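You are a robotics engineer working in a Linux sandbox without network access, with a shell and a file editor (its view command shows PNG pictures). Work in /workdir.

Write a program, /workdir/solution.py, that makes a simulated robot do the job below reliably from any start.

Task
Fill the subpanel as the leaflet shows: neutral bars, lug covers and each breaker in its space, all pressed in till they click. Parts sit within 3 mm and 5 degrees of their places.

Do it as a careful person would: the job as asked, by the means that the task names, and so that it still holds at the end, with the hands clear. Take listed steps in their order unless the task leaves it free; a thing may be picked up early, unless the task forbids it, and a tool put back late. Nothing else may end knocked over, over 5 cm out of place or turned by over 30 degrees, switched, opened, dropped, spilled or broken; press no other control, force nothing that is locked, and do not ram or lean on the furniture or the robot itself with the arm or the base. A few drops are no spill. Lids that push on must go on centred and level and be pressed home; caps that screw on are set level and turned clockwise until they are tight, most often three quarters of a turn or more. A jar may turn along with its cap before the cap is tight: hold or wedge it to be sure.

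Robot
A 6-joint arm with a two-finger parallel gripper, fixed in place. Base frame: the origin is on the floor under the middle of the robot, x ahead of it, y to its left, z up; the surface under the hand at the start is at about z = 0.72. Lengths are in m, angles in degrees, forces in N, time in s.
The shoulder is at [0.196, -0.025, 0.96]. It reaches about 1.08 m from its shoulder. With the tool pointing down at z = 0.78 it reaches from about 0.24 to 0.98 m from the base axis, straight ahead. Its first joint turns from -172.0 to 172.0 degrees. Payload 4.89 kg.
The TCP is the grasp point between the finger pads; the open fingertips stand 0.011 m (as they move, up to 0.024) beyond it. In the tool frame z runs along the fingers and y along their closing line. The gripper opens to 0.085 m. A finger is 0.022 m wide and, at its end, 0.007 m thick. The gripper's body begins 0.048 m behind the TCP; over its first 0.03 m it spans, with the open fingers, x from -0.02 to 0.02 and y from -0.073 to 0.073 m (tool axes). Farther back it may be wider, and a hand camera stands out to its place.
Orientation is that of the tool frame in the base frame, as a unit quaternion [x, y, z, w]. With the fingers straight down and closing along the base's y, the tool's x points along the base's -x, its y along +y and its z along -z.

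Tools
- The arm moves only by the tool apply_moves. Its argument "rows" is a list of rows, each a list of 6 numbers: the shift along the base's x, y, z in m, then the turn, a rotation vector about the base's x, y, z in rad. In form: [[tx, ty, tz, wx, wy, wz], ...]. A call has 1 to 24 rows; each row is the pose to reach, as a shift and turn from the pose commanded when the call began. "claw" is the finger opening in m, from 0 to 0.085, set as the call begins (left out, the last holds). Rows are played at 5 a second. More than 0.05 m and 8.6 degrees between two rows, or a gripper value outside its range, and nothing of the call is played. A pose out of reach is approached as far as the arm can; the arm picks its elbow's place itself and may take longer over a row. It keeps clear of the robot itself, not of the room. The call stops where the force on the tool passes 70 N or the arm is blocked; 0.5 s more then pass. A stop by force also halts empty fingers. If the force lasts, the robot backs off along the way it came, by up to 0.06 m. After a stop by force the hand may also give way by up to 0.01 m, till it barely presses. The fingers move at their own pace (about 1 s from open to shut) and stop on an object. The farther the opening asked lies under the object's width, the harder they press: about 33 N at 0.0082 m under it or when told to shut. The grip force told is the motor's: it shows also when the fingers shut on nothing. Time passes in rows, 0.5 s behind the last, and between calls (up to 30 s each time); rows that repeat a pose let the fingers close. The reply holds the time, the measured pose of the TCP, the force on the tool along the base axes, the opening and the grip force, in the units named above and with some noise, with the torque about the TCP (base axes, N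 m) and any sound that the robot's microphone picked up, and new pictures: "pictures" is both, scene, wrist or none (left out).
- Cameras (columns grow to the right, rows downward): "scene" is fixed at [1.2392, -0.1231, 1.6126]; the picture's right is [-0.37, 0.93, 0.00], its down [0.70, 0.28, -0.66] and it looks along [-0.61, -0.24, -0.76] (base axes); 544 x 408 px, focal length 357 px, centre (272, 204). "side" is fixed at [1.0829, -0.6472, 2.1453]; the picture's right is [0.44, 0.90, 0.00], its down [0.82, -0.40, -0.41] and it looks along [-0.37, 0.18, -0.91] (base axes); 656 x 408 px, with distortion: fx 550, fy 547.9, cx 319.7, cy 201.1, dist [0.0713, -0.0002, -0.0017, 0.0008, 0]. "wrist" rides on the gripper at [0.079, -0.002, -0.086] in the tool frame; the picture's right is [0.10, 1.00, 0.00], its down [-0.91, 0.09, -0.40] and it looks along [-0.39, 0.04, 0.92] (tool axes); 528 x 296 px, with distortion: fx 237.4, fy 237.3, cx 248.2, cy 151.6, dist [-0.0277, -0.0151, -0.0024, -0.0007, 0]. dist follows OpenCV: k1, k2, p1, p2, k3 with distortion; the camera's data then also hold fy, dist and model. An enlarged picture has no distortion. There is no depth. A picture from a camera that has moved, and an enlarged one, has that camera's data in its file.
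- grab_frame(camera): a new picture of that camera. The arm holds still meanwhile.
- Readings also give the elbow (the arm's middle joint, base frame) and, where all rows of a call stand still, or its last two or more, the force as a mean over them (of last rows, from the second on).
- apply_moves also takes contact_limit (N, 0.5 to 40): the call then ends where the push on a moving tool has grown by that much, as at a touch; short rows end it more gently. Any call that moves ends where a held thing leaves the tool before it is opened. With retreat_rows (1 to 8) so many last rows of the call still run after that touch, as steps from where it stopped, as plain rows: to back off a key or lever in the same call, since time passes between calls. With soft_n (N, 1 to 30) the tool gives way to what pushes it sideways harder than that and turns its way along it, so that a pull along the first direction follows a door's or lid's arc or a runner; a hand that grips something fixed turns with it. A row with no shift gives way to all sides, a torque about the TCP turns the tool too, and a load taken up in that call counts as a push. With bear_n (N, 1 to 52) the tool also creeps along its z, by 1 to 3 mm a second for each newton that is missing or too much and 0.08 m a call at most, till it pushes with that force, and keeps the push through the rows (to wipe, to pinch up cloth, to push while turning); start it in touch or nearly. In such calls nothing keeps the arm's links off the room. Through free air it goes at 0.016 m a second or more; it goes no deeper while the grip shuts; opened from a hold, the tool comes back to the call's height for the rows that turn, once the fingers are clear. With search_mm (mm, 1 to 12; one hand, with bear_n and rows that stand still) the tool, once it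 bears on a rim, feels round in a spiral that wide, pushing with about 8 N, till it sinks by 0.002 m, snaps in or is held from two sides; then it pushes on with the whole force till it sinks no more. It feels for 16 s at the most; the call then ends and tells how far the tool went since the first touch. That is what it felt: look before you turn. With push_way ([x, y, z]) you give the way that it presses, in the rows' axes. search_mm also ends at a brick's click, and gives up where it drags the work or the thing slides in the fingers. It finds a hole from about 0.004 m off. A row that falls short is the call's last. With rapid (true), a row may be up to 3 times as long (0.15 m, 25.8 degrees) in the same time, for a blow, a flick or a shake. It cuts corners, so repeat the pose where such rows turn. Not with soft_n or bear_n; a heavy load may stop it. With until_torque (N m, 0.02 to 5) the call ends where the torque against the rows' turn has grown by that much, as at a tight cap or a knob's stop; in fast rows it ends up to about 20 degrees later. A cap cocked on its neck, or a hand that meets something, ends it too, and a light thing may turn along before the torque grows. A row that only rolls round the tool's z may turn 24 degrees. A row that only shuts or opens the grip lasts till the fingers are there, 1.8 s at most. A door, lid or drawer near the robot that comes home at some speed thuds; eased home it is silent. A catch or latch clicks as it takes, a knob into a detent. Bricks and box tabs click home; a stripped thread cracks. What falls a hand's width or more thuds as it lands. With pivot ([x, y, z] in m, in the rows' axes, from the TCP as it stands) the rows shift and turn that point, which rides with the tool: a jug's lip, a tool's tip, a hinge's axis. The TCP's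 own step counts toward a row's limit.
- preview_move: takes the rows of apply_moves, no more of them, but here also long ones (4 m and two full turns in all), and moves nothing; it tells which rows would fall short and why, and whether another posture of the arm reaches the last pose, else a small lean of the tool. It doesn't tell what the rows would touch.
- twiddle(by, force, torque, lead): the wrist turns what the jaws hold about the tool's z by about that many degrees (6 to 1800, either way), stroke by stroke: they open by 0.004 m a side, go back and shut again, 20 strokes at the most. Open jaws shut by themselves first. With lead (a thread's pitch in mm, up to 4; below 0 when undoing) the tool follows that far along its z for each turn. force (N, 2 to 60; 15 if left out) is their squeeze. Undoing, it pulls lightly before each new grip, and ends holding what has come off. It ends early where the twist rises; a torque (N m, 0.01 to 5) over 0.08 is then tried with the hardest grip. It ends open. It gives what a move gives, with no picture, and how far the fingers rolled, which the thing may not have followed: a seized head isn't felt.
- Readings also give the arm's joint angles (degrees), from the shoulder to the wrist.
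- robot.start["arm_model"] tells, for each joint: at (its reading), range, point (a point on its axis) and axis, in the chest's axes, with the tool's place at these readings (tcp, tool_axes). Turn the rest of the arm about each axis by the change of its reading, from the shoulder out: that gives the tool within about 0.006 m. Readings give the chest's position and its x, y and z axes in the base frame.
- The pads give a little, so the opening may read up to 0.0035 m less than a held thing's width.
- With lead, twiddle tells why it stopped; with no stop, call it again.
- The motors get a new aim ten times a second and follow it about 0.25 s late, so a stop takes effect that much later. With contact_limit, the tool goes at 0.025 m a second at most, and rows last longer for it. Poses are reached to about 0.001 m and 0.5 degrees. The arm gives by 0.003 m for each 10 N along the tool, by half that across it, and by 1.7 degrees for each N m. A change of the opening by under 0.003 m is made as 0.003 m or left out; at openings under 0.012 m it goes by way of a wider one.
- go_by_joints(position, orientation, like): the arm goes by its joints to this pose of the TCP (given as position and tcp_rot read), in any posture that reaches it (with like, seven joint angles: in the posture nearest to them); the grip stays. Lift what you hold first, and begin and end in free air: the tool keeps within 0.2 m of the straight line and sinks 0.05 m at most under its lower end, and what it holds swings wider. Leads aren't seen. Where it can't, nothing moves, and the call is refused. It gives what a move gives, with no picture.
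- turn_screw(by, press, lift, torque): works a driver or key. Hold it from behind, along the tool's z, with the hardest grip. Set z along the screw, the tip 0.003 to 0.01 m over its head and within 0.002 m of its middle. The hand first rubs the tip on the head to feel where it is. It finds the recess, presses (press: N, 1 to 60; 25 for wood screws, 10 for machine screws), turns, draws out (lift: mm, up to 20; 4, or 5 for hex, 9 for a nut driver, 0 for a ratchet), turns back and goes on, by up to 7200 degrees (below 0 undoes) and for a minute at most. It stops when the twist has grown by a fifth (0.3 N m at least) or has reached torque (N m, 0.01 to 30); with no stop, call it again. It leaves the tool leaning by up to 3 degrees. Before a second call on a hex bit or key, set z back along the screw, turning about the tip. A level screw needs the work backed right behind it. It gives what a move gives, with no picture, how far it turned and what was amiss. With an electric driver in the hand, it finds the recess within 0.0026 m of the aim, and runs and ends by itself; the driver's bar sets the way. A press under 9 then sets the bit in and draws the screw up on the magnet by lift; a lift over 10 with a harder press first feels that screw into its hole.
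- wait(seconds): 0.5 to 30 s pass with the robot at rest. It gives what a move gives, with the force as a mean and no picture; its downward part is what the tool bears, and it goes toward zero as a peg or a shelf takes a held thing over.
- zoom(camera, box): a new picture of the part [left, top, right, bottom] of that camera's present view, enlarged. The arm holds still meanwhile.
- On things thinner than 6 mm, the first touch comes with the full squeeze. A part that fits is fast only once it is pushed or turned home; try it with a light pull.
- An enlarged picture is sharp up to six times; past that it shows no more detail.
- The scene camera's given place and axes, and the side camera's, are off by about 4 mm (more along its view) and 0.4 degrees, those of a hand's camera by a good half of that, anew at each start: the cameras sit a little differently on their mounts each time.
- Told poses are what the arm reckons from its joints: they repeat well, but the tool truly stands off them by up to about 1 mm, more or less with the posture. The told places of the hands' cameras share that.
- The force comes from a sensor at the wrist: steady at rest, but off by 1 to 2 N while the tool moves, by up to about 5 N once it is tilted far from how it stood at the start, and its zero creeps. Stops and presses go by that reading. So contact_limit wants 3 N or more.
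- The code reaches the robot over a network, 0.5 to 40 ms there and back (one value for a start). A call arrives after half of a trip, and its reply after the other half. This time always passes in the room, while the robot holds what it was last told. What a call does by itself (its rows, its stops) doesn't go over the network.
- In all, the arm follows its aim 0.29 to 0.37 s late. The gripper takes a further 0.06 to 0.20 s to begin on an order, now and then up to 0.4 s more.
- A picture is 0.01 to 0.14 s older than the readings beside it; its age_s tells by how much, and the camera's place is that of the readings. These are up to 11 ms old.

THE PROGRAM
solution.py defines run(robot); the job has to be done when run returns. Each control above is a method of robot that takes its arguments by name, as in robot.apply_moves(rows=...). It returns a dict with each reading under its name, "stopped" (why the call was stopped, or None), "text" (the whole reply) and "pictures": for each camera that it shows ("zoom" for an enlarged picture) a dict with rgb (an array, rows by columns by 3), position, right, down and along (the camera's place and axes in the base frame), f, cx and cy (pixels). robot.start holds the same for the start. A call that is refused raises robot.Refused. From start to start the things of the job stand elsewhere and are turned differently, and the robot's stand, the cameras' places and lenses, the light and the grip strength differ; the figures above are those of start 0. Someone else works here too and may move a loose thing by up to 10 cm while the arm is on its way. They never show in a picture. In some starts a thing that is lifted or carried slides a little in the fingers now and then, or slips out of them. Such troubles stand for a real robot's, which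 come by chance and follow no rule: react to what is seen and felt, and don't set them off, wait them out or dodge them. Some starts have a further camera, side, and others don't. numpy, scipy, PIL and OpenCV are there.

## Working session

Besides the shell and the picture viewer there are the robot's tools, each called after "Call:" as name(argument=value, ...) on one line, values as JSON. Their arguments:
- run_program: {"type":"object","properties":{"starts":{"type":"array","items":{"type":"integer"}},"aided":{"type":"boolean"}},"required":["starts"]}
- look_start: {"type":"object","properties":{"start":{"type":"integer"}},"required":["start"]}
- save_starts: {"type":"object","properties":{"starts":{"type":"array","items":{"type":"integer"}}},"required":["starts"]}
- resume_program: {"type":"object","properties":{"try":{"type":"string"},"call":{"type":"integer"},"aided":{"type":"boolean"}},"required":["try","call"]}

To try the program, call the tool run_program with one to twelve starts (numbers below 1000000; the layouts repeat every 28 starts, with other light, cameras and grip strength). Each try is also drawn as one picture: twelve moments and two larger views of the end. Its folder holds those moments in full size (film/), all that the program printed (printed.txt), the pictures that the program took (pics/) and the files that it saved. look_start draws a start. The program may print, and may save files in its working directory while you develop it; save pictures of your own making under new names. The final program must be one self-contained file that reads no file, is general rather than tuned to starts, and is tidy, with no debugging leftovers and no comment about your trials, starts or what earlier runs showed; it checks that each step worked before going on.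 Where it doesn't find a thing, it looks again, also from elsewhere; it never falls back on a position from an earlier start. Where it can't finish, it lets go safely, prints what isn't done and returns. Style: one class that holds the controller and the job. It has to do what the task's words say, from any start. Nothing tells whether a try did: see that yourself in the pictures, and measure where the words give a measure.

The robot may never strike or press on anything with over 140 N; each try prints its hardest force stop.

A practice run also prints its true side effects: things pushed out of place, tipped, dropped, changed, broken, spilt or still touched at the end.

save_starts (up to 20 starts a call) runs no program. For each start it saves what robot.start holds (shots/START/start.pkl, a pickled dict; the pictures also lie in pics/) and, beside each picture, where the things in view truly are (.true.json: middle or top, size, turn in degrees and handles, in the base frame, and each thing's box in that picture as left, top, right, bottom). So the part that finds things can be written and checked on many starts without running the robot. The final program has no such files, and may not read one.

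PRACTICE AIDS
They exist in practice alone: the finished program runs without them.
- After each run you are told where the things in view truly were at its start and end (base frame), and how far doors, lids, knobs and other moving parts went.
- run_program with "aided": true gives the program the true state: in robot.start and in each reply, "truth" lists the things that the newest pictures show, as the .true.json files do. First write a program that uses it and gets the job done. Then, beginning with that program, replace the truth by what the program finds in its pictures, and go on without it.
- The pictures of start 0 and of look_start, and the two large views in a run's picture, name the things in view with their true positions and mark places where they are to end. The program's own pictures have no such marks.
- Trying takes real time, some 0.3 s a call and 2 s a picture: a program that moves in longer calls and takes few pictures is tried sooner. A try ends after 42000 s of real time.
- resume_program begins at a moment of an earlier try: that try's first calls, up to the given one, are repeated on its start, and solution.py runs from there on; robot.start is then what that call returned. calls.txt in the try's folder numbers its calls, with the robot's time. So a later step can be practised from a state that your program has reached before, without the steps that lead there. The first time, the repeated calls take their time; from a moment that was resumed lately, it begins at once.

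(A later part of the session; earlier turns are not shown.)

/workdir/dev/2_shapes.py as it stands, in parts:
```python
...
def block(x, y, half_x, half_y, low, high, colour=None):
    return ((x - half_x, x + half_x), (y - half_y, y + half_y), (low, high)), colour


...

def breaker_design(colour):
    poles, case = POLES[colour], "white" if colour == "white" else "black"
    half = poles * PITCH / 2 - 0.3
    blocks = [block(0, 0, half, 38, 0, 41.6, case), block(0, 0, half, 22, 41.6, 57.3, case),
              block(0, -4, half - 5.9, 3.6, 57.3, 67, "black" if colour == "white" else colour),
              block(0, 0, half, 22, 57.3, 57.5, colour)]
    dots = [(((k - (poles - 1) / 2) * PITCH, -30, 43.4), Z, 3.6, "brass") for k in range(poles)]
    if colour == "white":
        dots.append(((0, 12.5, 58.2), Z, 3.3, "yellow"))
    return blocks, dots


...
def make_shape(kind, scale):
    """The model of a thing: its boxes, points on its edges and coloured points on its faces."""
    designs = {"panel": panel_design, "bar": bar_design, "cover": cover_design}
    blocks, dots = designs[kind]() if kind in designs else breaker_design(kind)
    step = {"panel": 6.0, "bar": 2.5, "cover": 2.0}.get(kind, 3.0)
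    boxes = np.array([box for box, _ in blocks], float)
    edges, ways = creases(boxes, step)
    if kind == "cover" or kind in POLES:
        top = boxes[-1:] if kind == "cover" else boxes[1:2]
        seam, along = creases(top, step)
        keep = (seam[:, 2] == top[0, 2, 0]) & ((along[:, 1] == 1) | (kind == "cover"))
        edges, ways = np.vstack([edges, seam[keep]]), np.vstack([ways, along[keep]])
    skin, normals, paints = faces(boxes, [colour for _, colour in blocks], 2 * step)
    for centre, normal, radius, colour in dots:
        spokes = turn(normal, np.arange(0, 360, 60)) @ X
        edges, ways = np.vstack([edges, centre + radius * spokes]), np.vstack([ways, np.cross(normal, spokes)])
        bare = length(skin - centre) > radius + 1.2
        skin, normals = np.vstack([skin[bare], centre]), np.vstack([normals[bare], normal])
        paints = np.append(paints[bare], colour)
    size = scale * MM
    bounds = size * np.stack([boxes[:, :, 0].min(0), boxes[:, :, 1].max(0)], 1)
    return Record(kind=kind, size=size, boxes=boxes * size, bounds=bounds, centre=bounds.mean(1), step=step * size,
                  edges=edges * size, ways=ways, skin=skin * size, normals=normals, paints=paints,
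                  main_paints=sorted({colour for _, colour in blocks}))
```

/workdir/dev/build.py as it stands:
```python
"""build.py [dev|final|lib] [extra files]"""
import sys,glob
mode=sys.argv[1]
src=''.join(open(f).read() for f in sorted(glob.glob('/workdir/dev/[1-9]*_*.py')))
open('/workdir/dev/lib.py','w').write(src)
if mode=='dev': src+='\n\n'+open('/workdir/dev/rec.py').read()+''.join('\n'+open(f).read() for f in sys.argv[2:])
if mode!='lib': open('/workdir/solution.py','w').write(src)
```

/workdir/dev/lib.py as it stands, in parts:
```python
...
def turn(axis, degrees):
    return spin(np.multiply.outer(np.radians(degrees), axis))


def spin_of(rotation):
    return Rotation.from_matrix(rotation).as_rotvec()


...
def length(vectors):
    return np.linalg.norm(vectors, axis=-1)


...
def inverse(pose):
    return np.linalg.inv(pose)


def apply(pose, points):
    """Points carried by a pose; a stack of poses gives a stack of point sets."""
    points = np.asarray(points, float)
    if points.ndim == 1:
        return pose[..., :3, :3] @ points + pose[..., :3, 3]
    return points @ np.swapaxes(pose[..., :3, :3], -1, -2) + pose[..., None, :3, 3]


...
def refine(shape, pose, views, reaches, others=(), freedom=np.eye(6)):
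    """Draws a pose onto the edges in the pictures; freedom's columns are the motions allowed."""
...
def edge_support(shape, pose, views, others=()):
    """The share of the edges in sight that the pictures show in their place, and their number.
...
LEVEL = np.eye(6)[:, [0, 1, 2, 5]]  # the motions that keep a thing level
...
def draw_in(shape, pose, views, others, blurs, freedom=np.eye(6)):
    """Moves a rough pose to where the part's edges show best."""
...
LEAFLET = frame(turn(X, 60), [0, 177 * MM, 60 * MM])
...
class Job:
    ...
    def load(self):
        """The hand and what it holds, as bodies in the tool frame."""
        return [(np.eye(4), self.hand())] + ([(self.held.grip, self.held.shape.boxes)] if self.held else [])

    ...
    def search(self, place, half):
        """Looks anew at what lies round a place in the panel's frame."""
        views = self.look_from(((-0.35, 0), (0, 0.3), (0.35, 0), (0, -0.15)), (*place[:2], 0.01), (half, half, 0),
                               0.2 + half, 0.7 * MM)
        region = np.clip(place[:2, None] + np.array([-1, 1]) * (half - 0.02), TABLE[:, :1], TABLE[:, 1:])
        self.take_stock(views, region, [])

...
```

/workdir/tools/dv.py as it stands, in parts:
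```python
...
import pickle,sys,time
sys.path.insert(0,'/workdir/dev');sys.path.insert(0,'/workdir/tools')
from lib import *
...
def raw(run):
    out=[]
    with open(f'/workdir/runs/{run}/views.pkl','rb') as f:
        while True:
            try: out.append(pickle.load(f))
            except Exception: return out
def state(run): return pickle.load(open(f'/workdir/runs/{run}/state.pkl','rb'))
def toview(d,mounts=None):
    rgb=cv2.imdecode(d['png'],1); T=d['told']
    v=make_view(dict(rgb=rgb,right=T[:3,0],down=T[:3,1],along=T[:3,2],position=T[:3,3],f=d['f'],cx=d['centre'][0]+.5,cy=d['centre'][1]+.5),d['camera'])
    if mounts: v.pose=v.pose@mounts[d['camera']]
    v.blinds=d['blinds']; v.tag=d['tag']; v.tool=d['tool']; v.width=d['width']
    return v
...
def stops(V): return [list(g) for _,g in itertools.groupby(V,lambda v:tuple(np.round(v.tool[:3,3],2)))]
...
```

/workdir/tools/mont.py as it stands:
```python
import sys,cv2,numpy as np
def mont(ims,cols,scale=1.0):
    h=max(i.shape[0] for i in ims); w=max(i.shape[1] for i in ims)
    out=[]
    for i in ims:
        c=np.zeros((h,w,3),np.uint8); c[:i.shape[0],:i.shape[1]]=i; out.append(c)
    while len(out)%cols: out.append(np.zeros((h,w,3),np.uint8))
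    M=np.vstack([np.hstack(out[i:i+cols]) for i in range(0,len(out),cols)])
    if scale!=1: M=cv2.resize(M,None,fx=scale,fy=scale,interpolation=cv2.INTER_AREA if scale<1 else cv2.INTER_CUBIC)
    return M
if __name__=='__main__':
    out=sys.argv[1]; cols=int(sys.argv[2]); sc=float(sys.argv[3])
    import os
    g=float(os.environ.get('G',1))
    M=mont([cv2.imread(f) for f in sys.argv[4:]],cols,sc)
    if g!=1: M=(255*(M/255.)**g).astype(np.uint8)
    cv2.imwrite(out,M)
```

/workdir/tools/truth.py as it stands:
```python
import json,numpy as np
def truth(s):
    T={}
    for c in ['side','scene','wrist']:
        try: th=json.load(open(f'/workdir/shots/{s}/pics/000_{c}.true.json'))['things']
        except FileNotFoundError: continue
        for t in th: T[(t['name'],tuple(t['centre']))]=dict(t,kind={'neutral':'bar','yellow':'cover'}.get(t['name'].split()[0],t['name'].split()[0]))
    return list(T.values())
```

View /workdir/view/a.png

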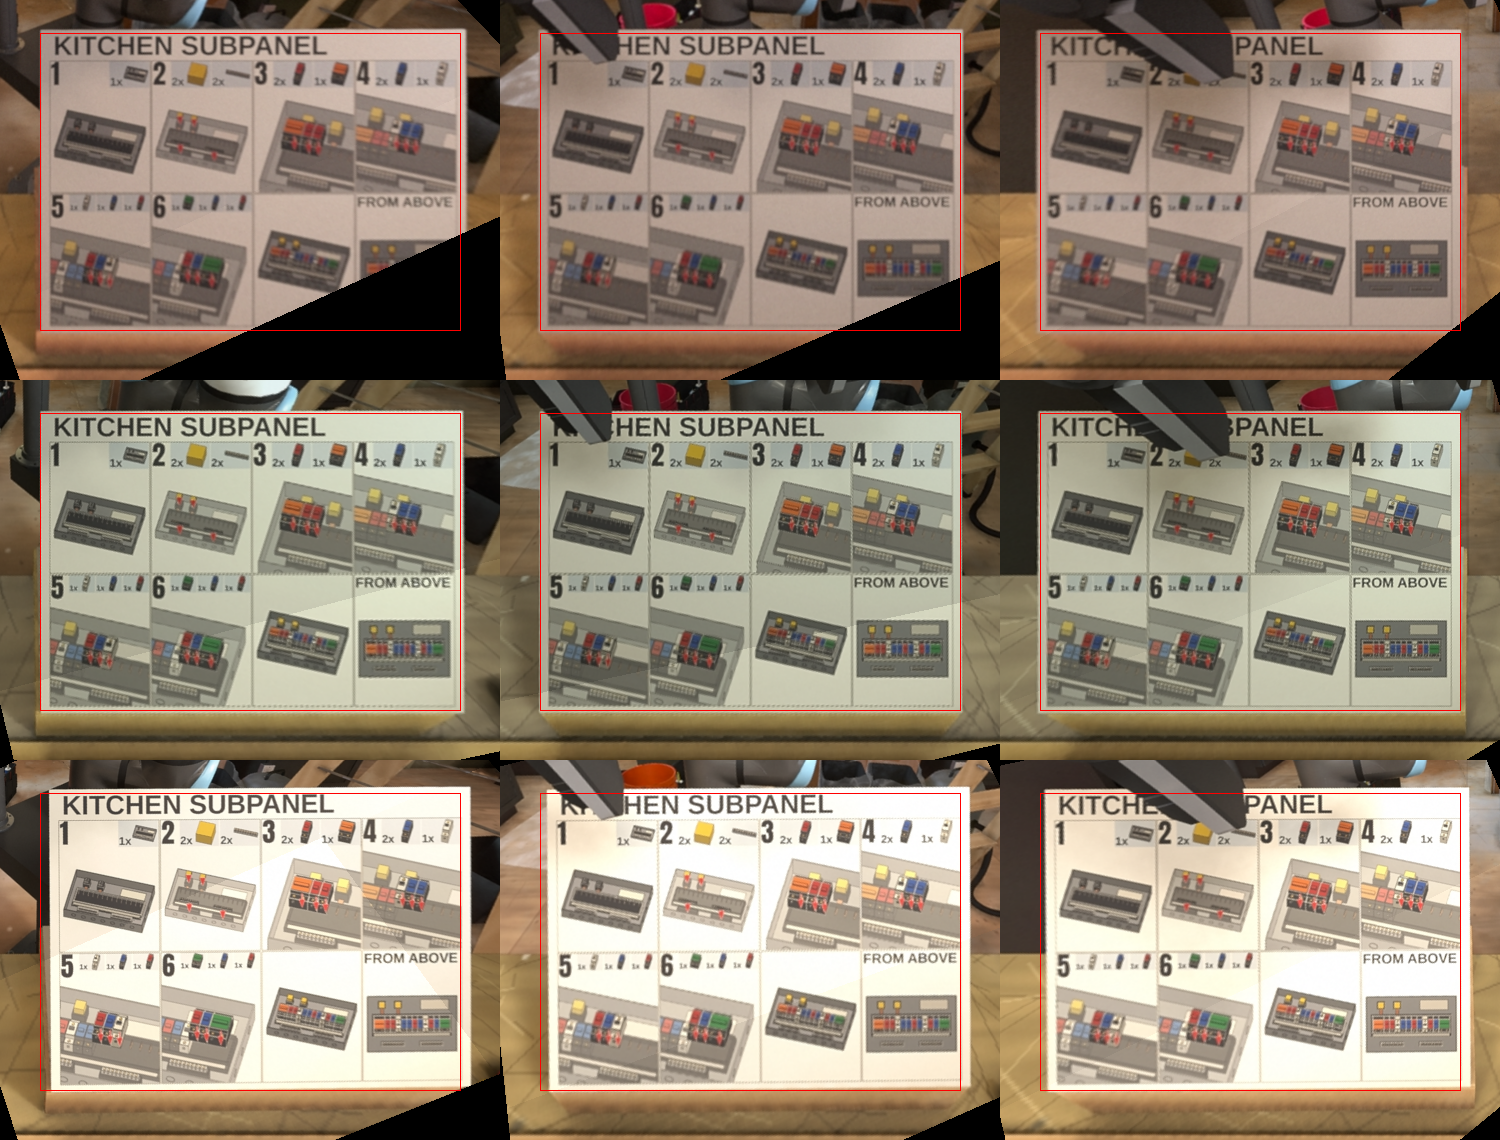

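```bash
cd /workdir && python3 - <<'E'
def edit(p,*pairs):
    s=open('/workdir/dev/'+p).read()
    for a,b in zip(pairs[::2],pairs[1::2]):
        assert s.count(a)==1,(s.count(a),a)
        s=s.replace(a,b)
    open('/workdir/dev/'+p,'w').write(s)
import inspect
open('/workdir/tools/ed.py','w').write('''def edit(p,*pairs):
    """edit('7_job.py',old,new,...); old may be (start,end) = from start up to (not including) end"""
    s=open('/workdir/dev/'+p).read()
    for a,b in zip(pairs[::2],pairs[1::2]):
        if isinstance(a,tuple):
            assert s.count(a[0])==1,(s.count(a[0]),a[0]); i=s.index(a[0]); a=s[i:s.index(a[1],i+1) if a[1] else None]
        assert s.count(a)==1,(s.count(a),a)
        s=s.replace(a,b)
    open('/workdir/dev/'+p,'w').write(s)
''')
edit('2_shapes.py','''def breaker_design(''','''def leaflet_design():
    """The sheet, from the middle of its lower edge, and the frames that are printed on it."""
    frames = [block(x, y, 50.25, 65.75, 0, 0.15, "white") for x in np.arange(-1.5, 2) * 100.5 for y in (70.5, 202)]
    return [block(0, 148.5, 210, 148.5, -5, 0, "white")] + frames, []


def breaker_design(''','''"panel": panel_design, "bar"''','''"panel": panel_design, "leaflet": leaflet_design, "bar"''','''{"panel": 6.0, "bar"''','''{"panel": 6.0, "leaflet": 12.0, "bar"''')
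E
python3 dev/build.py lib; cat > /tmp/l.py <<'E'
import sys; sys.path.insert(0,'/workdir/tools')
from dv import *
sh=make_shape('leaflet',1)
for s in (0,5,21):
    S=state(f'012_start{s}'); V=[toview(d,S['mounts']) for d in raw(f'012_start{s}') if d['tag']=='leaf']
    F0=S['panel']@LEAFLET
    for W,fr in((V,np.eye(6)),(stops(V)[1],LEVEL),(stops(V)[2],LEVEL),(V,LEVEL)):
        F=refine(sh,draw_in(sh,F0,W,[],(8,4,2),fr),W,(2,2,1.5,1.5),[],fr); L=inverse(S['panel'])@F
        print(s,L[:3,3]*1000,np.degrees(spin_of(L[:3,:3]@LEAFLET[:3,:3].T)),apply(L,[-.21,.297,0])*1000,'%.2f'%edge_support(sh,F,W)[0])
    arm=S['arm']; edge=apply(F,np.c_[np.linspace(-.21,.21,421),np.full(421,.297),np.zeros(421)])
    for b,a,_ in S['hits']:
        out=[]
        for q in (b,a):
            R=turn(Z,q[0])@turn(Y,q[1]); e=(edge-arm.origin)@R  # x under, y left, z along
            d=np.hypot(e[:,0],e[:,1]-.138); i=d.argmin()
            h=np.hypot(np.maximum(np.hypot(e[:,0],e[:,2]-.425)-.04,0),np.maximum(e[:,1]-.187,0))-.02
            out+=['tube %.1f t=%.0f y=%.0f housing %.1f y=%.0f'%(d[i]*1000,e[i,2]*1000,e[i,1]*1000,h.min()*1000,e[h.argmin(),1]*1000)]
        print('    ',b[0],*out,sep=' | ')
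E
python3 /tmp/l.py
```

```text
0 [  0.64 174.7   65.86] [-0.28 -0.04 -0.16] [-209.13  325.02  322.19] 0.62
0 [  1.91 175.88  65.63] [-0.    0.    0.24] [-208.71  323.51  322.84] 0.65
0 [  0.22 174.75  65.5 ] [ 0.    0.   -0.36] [-208.84  324.57  322.71] 0.71
0 [  0.59 175.32  65.64] [-0.    0.   -0.09] [-209.19  324.13  322.85] 0.61
     | -44.9 | tube 72.0 t=385 y=141 housing 22.0 y=82 | tube 78.6 t=384 y=142 housing 28.7 y=113
     | -64.9 | tube 57.0 t=372 y=149 housing 12.5 y=94 | tube 54.4 t=372 y=148 housing 9.8 y=92
     | -74.9 | tube 57.6 t=381 y=153 housing 8.4 y=127 | tube 60.9 t=379 y=155 housing 11.8 y=129
     | -82.0 | tube 67.9 t=391 y=162 housing 11.8 y=156 | tube 75.0 t=387 y=165 housing 19.3 y=159
     | -89.0 | tube 85.6 t=377 y=201 housing 17.8 y=201 | tube 83.8 t=377 y=201 housing 15.8 y=201
5 [ -0.1  174.85  64.31] [-0.41 -0.08 -0.15] [-210.06  325.76  320.15] 0.68
5 [  1.6  176.36  63.17] [-0.    0.    0.29] [-209.15  323.8   320.38] 0.73
5 [ -0.34 175.47  64.04] [ 0.    0.   -0.33] [-209.49  325.15  321.25] 0.77
5 [ -0.04 175.84  63.79] [-0.    0.   -0.06] [-209.87  324.57  321.  ] 0.67
     | -45.0 | tube 42.3 t=286 y=139 housing 71.2 y=-207 | tube 50.7 t=284 y=140 housing 76.6 y=-207
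     | -65.0 | tube 38.7 t=258 y=146 housing 59.4 y=-95 | tube 44.3 t=256 y=148 housing 66.8 y=-94
     | -74.9 | tube 40.4 t=252 y=151 housing 63.0 y=-34 | tube 46.6 t=250 y=154 housing 72.3 y=-30
     | -81.9 | tube 35.4 t=255 y=152 housing 53.1 y=10 | tube 37.5 t=254 y=153 housing 56.2 y=11
     | -88.9 | tube 32.0 t=265 y=152 housing 42.4 y=54 | tube 37.5 t=262 y=156 housing 50.0 y=56
     | -96.0 | tube 31.7 t=282 y=155 housing 34.4 y=97 | tube 31.0 t=282 y=154 housing 33.5 y=98
     | -102.0 | tube 35.6 t=302 y=159 housing 33.6 y=133 | tube 36.7 t=300 y=160 housing 34.7 y=132
21 [ 10.39 177.22  65.81] [-0.06 -0.01  0.44] [-200.79  324.4   322.81] 0.66
21 [ 11.67 177.43  65.13] [-0.    0.    0.78] [-200.33  323.05  322.34] 0.65
21 [  9.9  177.44  65.24] [-0.    0.    0.27] [-200.81  324.93  322.45] 0.68
21 [ 10.41 177.33  65.67] [-0.    0.    0.43] [-200.7   324.24  322.88] 0.66
     | -45.0 | tube 34.4 t=324 y=139 housing 33.5 y=-99 | tube 49.0 t=322 y=140 housing 43.2 y=-99
     | -65.0 | tube 37.1 t=301 y=145 housing 35.0 y=20 | tube 45.8 t=298 y=148 housing 43.4 y=22
     | -75.0 | tube 29.1 t=304 y=146 housing 31.7 y=80 | tube 36.3 t=302 y=148 housing 37.4 y=80
     | -82.0 | tube 29.4 t=312 y=148 housing 37.4 y=120 | tube 30.4 t=312 y=148 housing 38.0 y=120
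     | -88.9 | tube 33.9 t=320 y=158 housing 48.7 y=158 | tube 33.7 t=320 y=159 housing 48.7 y=159
```

```bash
cd /workdir && grep '!' runs/012_start0/log.txt | cut -c1-300; sed -n '48,53p' runs/012_start0/calls.txt; python3 -c "
import pickle
for s in (0,5,21):
  for b,a,e in pickle.load(open(f'/workdir/runs/012_start{s}/state.pkl','rb'))['hits']: print(b[:5],a[:5],e[11:17],e[70:])"
```

```text
[46s c26 v15]    ! ['touch'] [-0.5, 0.3, 0.7]
[63s c49 v21]    ! ['the upper arm leant on something, up to 10 N'] [-0.6, 0.3, 0.6]
[64s c50 v21]    ! ['the upper arm leant on something, up to 60 N', 'hardest press of base, trunk or arm so far: 58 N'] [-1.5, 0.7, 0.8]
[66s c51 v21]    ! ['the upper arm leant on something, up to 77 N', 'hardest press of base, trunk or arm so far: 77 N', 'stops so far: 1', 'stopped in row 5: the arm was blocked (upper arm on something outside); the commanded pose is now the measured one'] [-1.2, -0.2, 0.3]
[67s c52 v21]    ! ['the upper arm leant on something, up to 9 N', 'hardest press of base, trunk or arm so far: 77 N', 'stops so far: 1'] [-0.3, 0.4, 0.1]
[68s c53 v21]    ! ['hardest press of base, trunk or arm so far: 77 N', 'stops so far: 1'] [0.2, 0.2, 0.6]
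[69s c54 v21]    ! ['hardest press of base, trunk or arm so far: 77 N', 'stops so far: 1'] [-0.8, 0.5, 0.9]
[69s c55 v21]    ! ['hardest press of base, trunk or arm so far: 77 N', 'stops so far: 1'] [-0.6, -0.6, 0.6]
[70s c56 v21]    ! ['hardest press of base, trunk or arm so far: 77 N', 'stops so far: 1'] [-0.1, -0.3, 1.0]
[71s c57 v21]    ! ['hardest press of base, trunk or arm so far: 77 N', 'stops so far: 1'] [-0.6, 0.8, 0.7]
[71s c58 v21]    ! ['hardest press of base, trunk or arm so far: 77 N', 'stops so far: 1'] [-0.6, 0.1, 0.6]
[72s c59 v21]    ! ['hardest press of base, trunk or arm so far: 77 N', 'stops so far: 1'] [0.0, 0.2, 0.4]
[72s c60 v21]    ! ['hardest press of base, trunk or arm so far: 77 N', 'stops so far: 1'] [-0.8, 0.4, 0.8]
[73s c61 v21]    ! ['hardest press of base, trunk or arm so far: 77 N', 'stops so far: 1'] [-0.5, 0.5, 0.7]
[74s c62 v21]    ! ['hardest press of base, trunk or arm so far: 77 N', 'stops so far: 1'] [-1.6, 0.1, 0.0]
[75s c63 v21]    ! ['the upper arm leant on something, up to 11 N', 'hardest press of base, trunk or arm so far: 77 N', 'stops so far: 1'] [-0.3, 0.0, 0.9]
[76s c64 v21]    ! ['the upper arm leant on something, up to 23 N', 'hardest press of base, trunk or arm so far: 77 N', 'stops so far: 1'] [-1.1, -0.2, 0.9]
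[77s c65 v21]    ! ['the upper arm leant on something, up to 14 N', 'hardest press of base, trunk or arm so far: 77 N', 'stops so far: 1'] [-0.7, 0.2, 0.1]
[77s c66 v21]    ! ['the upper arm leant on something, up to 23 N', 'hardest press of base, trunk or arm so far: 77 N', 'stops so far: 1'] [-0.8, -0.2, 0.7]
[79s c67 v21]    ! ['the upper arm leant on something, up to 25 N', 'hardest press of base, trunk or arm so far: 77 N', 'stops so far: 1'] [-0.1, -0.7, 1.0]
[80s c68 v21]    ! ['the upper arm leant on something, up to 52 N', 'hardest press of base, trunk or arm so far: 77 N', 'stops so far: 1'] [-0.7, 0.4, 1.0]
[81s c69 v21]    ! ['the upper arm leant on something, up to 56 N', 'hardest press of base, trunk or arm so far: 77 N', 'stops so far: 1'] [0.1, 0.5, 0.6]
[81s c70 v21]    ! ['the upper arm leant on something, up to 81 N', 'hardest press of base, trunk or arm so far: 77 N', 'stops so far: 2', 'stopped in row 3: the arm was blocked (upper arm on something outside); the commanded pose is now the measured one'] [-0.3, 0.5, 0.5]
[83s c73 v23]    ! ['the upper arm leant on something, up to 71 N', 'hardest press of base, trunk or arm so far: 77 N', 'stops so far: 2'] [0.1, 0.1, 0.0]
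[84s c74 v23]    ! ['hardest press of base, trunk or arm so far: 77 N', 'stops so far: 2'] [-0.3, 0.4, 0.7]
[85s c75 v23]    ! ['hardest press of base, trunk or arm so far: 77 N', 'stops so far: 2'] [-0.7, 0.3, 0.7]
[85s c76 v23]    ! ['hardest press of base, trunk or arm so far: 77 N', 'stops so far: 2'] [-0.7, 0.8, 0.4]
[86s c77 v23]    ! ['hardest press of base, trunk or arm so far: 77 N', 'stops so far: 2'] [-0.9, 0.0, 0.2]
[87s c78 v23]    ! ['hardest press of base, trunk or arm so far: 77 N', 'stops so far: 2'] [-1.2, 0.9, -0.1]
[87s c79 v23]    ! ['hardest press of base, trunk or arm so far: 77 N', 'stops so far: 2'] [-0.7, 0.3, 0.5]
[88s c80 v23]    ! ['hardest press of base, trunk or arm so far: 77 N', 'stops so far: 2'] [-0.6, -0.3, 0.2]
[89s c81 v23]    ! ['hardest press of base, trunk or arm so far: 77 N', 'stops so far: 2'] [-0.8, -0.2, 1.0]
[89s c82 v23]    ! ['hardest press of base, trunk or arm so far: 77 N', 'stops so far: 2'] [-0.8, 0.3, 0.3]
[90s c83 v23]    ! ['hardest press of base, trunk or arm so far: 77 N', 'stops so far: 2'] [-0.4, -0.3, 0.4]
[90s c84 v23]    ! ['hardest press of base, trunk or arm so far: 77 N', 'stops so far: 2'] [-0.4, -0.3, 1.0]
[91s c85 v23]    ! ['the upper arm leant on something, up to 7 N', 'hardest press of base, trunk or arm so far: 77 N', 'stops so far: 2'] [-0.8, 0.3, 0.9]
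[92s c86 v23]    ! ['the upper arm leant on something, up to 6 N', 'hardest press of base, trunk or arm so far: 77 N', 'stops so far: 2'] [-0.1, -0.3, 1.4]
[93s c87 v23]    ! ['the upper arm leant on something, up to 36 N', 'hardest press of base, trunk or arm so far: 77 N', 'stops so far: 2'] [-0.9, -0.2, 0.5]
[94s c88 v23]    ! ['the upper arm leant on something, up to 48 N', 'hardest press of base, trunk or arm so far: 77 N', 'stops so far: 2'] [-1.1, 0.0, 0.2]
[95s c89 v23]    ! ['the upper arm leant on something, up to 61 N', 'hardest press of base, trunk or arm so far: 77 N', 'stops so far: 2'] [0.0, 0.8, 1.1]
[97s c90 v23]    ! ['the upper arm leant on something, up to 89 N', 'hardest press of base, trunk or arm so far: 88 N', 'stops so far: 3', 'stopped in row 6: the arm was blocked (upper arm on something outside); the commanded pose is now the measured one'] [-1.0, -0.1, 1.9]
[98s c91 v23]    ! ['the upper arm leant on something, up to 58 N', 'hardest press of base, trunk or arm so far: 88 N', 'stops so far: 3'] [-0.7, 0.0, 0.3]
[99s c92 v23]    ! ['hardest press of base, trunk or arm so far: 88 N', 'stops so far: 3'] [0.2, 0.4, 0.6]
[100s c93 v23]    ! ['hardest press of base, trunk or arm so far: 88 N', 'stops so far: 3'] [-0.4, 0.0, 0.5]
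[100s c94 v23]    ! ['hardest press of base, trunk or arm so far: 88 N', 'stops so far: 3'] [-1.1, 0.1, 0.9]
[101s c95 v23]    ! ['hardest press of base, trunk or arm so far: 88 N', 'stops so far: 3'] [-0.4, 0.1, 0.5]
[102s c96 v23]    ! ['hardest press of base, trunk or arm so far: 88 N', 'stops so far: 3'] [-0.5, -0.1, 1.1]
[102s c97 v23]    ! ['hardest press of base, trunk or arm so far: 88 N', 'stops so far: 3'] [-0.6, 0.0, 1.4]
[103s c98 v23]    ! ['hardest press of base, trunk or arm so far: 88 N', 'stops so far: 3'] [-0.6, 0.4, 0.5]
[104s c99 v23]    ! ['hardest press of base, trunk or arm so far: 88 N', 'stops so far: 3'] [-0.9, -0.1, 1.1]
[104s c100 v23]    ! ['hardest press of base, trunk or arm so far: 88 N', 'stops so far: 3'] [-0.6, 0.1, 0.8]
[105s c101 v23]    ! ['the upper arm leant on something, up to 11 N', 'hardest press of base, trunk or arm so far: 88 N', 'stops so far: 3'] [-0.8, -0.4, 0.7]
[106s c102 v23]    ! ['the upper arm leant on something, up to 36 N', 'hardest press of base, trunk or arm so far: 88 N', 'stops so far: 3'] [-0.2, -0.2, 0.2]
[108s c103 v23]    ! ['the upper arm leant on something, up to 37 N', 'hardest press of base, trunk or arm so far: 88 N', 'stops so far: 3'] [-1.0, -0.2, 0.3]
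[109s c104 v23]    ! ['the upper arm leant on something, up to 56 N', 'hardest press of base, trunk or arm so far: 88 N', 'stops so far: 3'] [-1.1, -0.1, -0.4]
[110s c105 v23]    ! ['the upper arm leant on something, up to 75 N', 'hardest press of base, trunk or arm so far: 88 N', 'stops so far: 4', 'stopped in row 4: the arm was blocked (upper arm on something outside); the commanded pose is now the measured one'] [-0.3, -0.4, 0.7]
[112s c108 v25]    ! ['the upper arm leant on something, up to 9 N', 'hardest press of base, trunk or arm so far: 88 N', 'stops so far: 4'] [-0.3, -0.1, 0.2]
[113s c109 v25]    ! ['hardest press of base, trunk or arm so far: 88 N', 'stops so far: 4'] [-0.4, -0.5, 0.8]
[114s c110 v25]    ! ['hardest press of base, trunk or arm so far: 88 N', 'stops so far: 4'] [-0.4, -0.1, 0.6]
[114s c111 v25]    ! ['hardest press of base, trunk or arm so far: 88 N', 'stops so far: 4'] [-1.0, 0.2, 1.3]
[115s c112 v25]    ! ['hardest press of base, trunk or arm so far: 88 N', 'stops so far: 4'] [-0.5, 0.4, 1.2]
[116s c113 v25]    ! ['hardest press of base, trunk or arm so far: 88 N', 'stops so far: 4'] [-0.1, -0.8, 0.8]
[116s c114 v25]    ! ['hardest press of base, trunk or arm so far: 88 N', 'stops so far: 4'] [-0.1, 0.3, 0.6]
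[117s c115 v25]    ! ['the upper arm leant on something, up to 14 N', 'hardest press of base, trunk or arm so far: 88 N', 'stops so far: 4'] [-0.6, 0.2, 0.8]
[118s c116 v25]    ! ['the upper arm leant on something, up to 22 N', 'hardest press of base, trunk or arm so far: 88 N', 'stops so far: 4'] [-1.3, 0.1, 0.5]
[120s c117 v25]    ! ['the upper arm leant on something, up to 49 N', 'hardest press of base, trunk or arm so far: 88 N', 'stops so far: 4'] [-0.4, -0.5, 0.3]
[120s c118 v25]    ! ['the upper arm leant on something, up to 74 N', 'hardest press of base, trunk or arm so far: 88 N', 'stops so far: 5', 'stopped in row 5: the arm was blocked (upper arm on something outside); the commanded pose is now the measured one'] [-1.4, -0.1, 0.9]
[122s c119 v25]    ! ['the upper arm leant on something, up to 64 N', 'hardest press of base, trunk or arm so far: 88 N', 'stops so far: 5'] [-0.4, -0.4, 0.5]
48 97.2 s apply_moves
49 99.1 s apply_moves
50 101.0 s apply_moves
51 102.9 s apply_moves
52 106.0 s apply_moves
53 110.2 s apply_moves
[-44.9, 65.1, 0.0, 18.9, 84.0] [-45.0, 64.1, 0.0, 20.4, 84.8] row 5: ; the commanded pose is now the measured one
[-64.9, 66.5, 0.0, 18.9, 85.7] [-65.0, 66.9, 0.0, 17.8, 85.0] row 3: ; the commanded pose is now the measured one
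[-74.9, 67.1, 0.0, 17.9, 85.2] [-75.0, 66.6, 0.0, 18.3, 85.6] row 6: ; the commanded pose is now the measured one
[-82.0, 66.6, 0.0, 18.5, 85.3] [-82.1, 65.5, 0.0, 18.8, 84.4] row 4: ; the commanded pose is now the measured one
[-89.0, 66.6, 0.0, 18.2, 84.8] [-89.0, 67.0, 0.0, 17.6, 84.7] row 5: ; the commanded pose is now the measured one
[-45.0, 61.5, 0.0, 23.4, 85.0] [-45.0, 59.8, 0.0, 25.3, 85.7] row 6: ; the commanded pose is now the measured one
[-65.0, 59.3, 0.0, 25.7, 85.1] [-65.1, 58.0, 0.0, 26.4, 84.5] row 4: ; the commanded pose is now the measured one
[-74.9, 58.5, 0.0, 26.0, 84.3] [-75.3, 57.0, 0.0, 27.6, 84.5] row 4: ; the commanded pose is now the measured one
[-81.9, 60.1, 0.0, 24.6, 84.6] [-82.1, 59.6, 0.0, 25.3, 85.5] row 4: ; the commanded pose is now the measured one
[-88.9, 62.0, 0.0, 23.0, 85.1] [-89.2, 60.7, 0.0, 23.6, 84.4] row 2: ; the commanded pose is now the measured one
[-96.0, 64.0, 0.0, 21.0, 85.1] [-96.1, 64.2, 0.0, 18.9, 83.5] row 4: ; the commanded pose is now the measured one
[-102.0, 65.5, 0.0, 18.9, 84.4] [-101.9, 65.2, 0.0, 19.4, 85.0] row 4: ; the commanded pose is now the measured one
[-45.0, 66.9, 0.0, 17.5, 84.5] [-45.0, 64.3, 0.0, 21.4, 86.1] row 6: ; the commanded pose is now the measured one
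[-65.0, 64.7, 0.0, 19.6, 84.1] [-65.2, 63.0, 0.0, 21.8, 84.8] row 5: ; the commanded pose is now the measured one
[-75.0, 66.5, 0.0, 18.2, 84.7] [-75.1, 65.1, 0.0, 19.2, 84.5] row 3: ; the commanded pose is now the measured one
[-82.0, 67.2, 0.0, 17.0, 84.2] [-82.0, 67.0, 0.0, 17.0, 84.3] row 2: ; the commanded pose is now the measured one
[-88.9, 67.8, 0.0, 17.9, 86.0] [-89.0, 67.9, 0.0, 17.2, 85.7] row 2: ; the commanded pose is now the measured one
```

```bash
cd /workdir && cat > /tmp/l.py <<'E'
import sys; sys.path.insert(0,'/workdir/tools')
from dv import *
sh=make_shape('leaflet',1); D=[]
for s in (0,5,21):
    S=state(f'012_start{s}'); V=[toview(d,S['mounts']) for d in raw(f'012_start{s}') if d['tag']=='leaf']
    F0=S['panel']@LEAFLET; arm=S['arm']
    F=refine(sh,draw_in(sh,F0,V,[],(8,4,2),LEVEL),V,(2,2,1.5,1.5),[],LEVEL)
    E=lambda F,n:apply(F,np.c_[np.linspace(-.21,.21,n),np.full(n,.297),np.zeros(n)]); edge=E(F0,85)
    def dist(pan,lift):
        R=turn(Z,pan); d=R@[np.sin(np.radians(lift)),0,np.cos(np.radians(lift))]
        e=edge-arm.origin-.138*R[:,1]; t=np.clip(e@d,0,.425); return length(e-t[:,None]*d).min()
    T={int(l.split()[0]):float(l.split()[1]) for l in open(f'/workdir/runs/012_start{s}/calls.txt') if l[0].isdigit()}
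    lean={int(re.search(r' c(\d+)',l)[1]):int(re.search(r'up to (\d+)',l)[1]) for l in open(f'/workdir/runs/012_start{s}/log.txt') if 'leant' in l}
    blocks=[int(re.search(r' c(\d+)',l)[1]) for l in open(f'/workdir/runs/012_start{s}/log.txt') if 'blocked' in l and '!' in l]
    for pan,c in zip((-45,-65,-75,-82,-89,-96,-102),blocks):
        c0=c-1
        while abs(T[c0]-T[c0-1]-1.9)<.15: c0-=1
        first=min(k for k in lean if k>c0+1); L0=[l for l in np.arange(30,78,.1) if dist(pan,l)<.105][0]
        lift=L0+.5*(first-c0); R=turn(Z,pan)@turn(Y,lift); e=(E(F,421)-arm.origin)@R; D.append(e)
        d=np.hypot(e[:,0],e[:,1]-.138); i=d.argmin()
        h=length(e-np.c_[0*d,np.clip(e[:,1],.0,.147),0*d+.425])
        print(s,pan,'%.1f'%(T[c0]-T[c0-1]),first-c0,c-first,[lean.get(k) for k in range(first,first+4)],'lift %.1f tube %.1f t=%.0f y=%.0f housing %.1f y=%.0f'%(lift,d[i]*1000,e[i,2]*1000,e[i,1]*1000,h.min()*1000,e[h.argmin(),1]*1000))
pickle.dump(D,open('/tmp/D.pkl','wb'))
E
python3 /tmp/l.py; grep -h -o "hardest press[^']*" runs/012_start*/log.txt | sort -t: -k2 -n | tail -1
```

```text
0 -45 1.3 8 2 [10, 60, 77, 9] lift 64.8 tube 73.9 t=385 y=142 housing 84.0 y=91
0 -65 4.2 10 7 [11, 23, 14, 23] lift 64.4 tube 70.3 t=368 y=152 housing 86.7 y=107
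0 -75 3.1 11 5 [7, 6, 36, 48] lift 65.6 tube 67.2 t=377 y=157 housing 78.6 y=133
0 -82 2.9 9 4 [11, 36, 37, 56] lift 65.7 tube 73.6 t=388 y=165 housing 78.4 y=155
0 -89 3.1 6 3 [14, 22, 49, 74] lift 66.2 tube 87.4 t=376 y=201 housing 94.5 y=201
5 -45 1.3 24 3 [17, 32, 53, 72] lift 61.1 tube 44.3 t=285 y=139 housing 140.5 y=-6
5 -65 3.7 29 4 [7, 19, 47, 58] lift 58.2 tube 43.5 t=256 y=148 housing 135.0 y=-20
5 -75 2.3 34 1 [27, 37, None, None] lift 58.8 tube 39.2 t=253 y=151 housing 123.2 y=-13
5 -82 2.7 38 3 [6, 43, 61, 69] lift 59.9 tube 36.2 t=255 y=153 housing 114.3 y=11
5 -89 2.9 41 5 [6, 7, 28, 44] lift 61.1 tube 35.7 t=262 y=155 housing 107.6 y=54
5 -96 3.1 45 4 [12, 9, 22, 25] lift 63.6 tube 33.3 t=280 y=156 housing 96.4 y=97
5 -102 3.1 44 4 [12, 38, 46, 67] lift 64.6 tube 39.4 t=297 y=162 housing 97.2 y=133
21 -45 1.5 20 5 [9, 8, 18, 28] lift 65.1 tube 44.5 t=323 y=140 housing 104.4 y=-5
21 -65 3.8 26 1 [24, 41, None, None] lift 64.8 tube 36.6 t=301 y=145 housing 94.5 y=20
21 -75 2.6 27 5 [12, 8, 16, 39] lift 64.8 tube 37.7 t=301 y=149 housing 98.5 y=80
21 -82 2.3 27 5 [5, 22, 27, 31] lift 65.2 tube 39.6 t=308 y=152 housing 103.8 y=120
21 -89 2.3 26 7 [11, 9, 21, 19] lift 65.8 tube 43.6 t=318 y=159 housing 113.9 y=159
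hardest press of base, trunk or arm so far: 88 N
```

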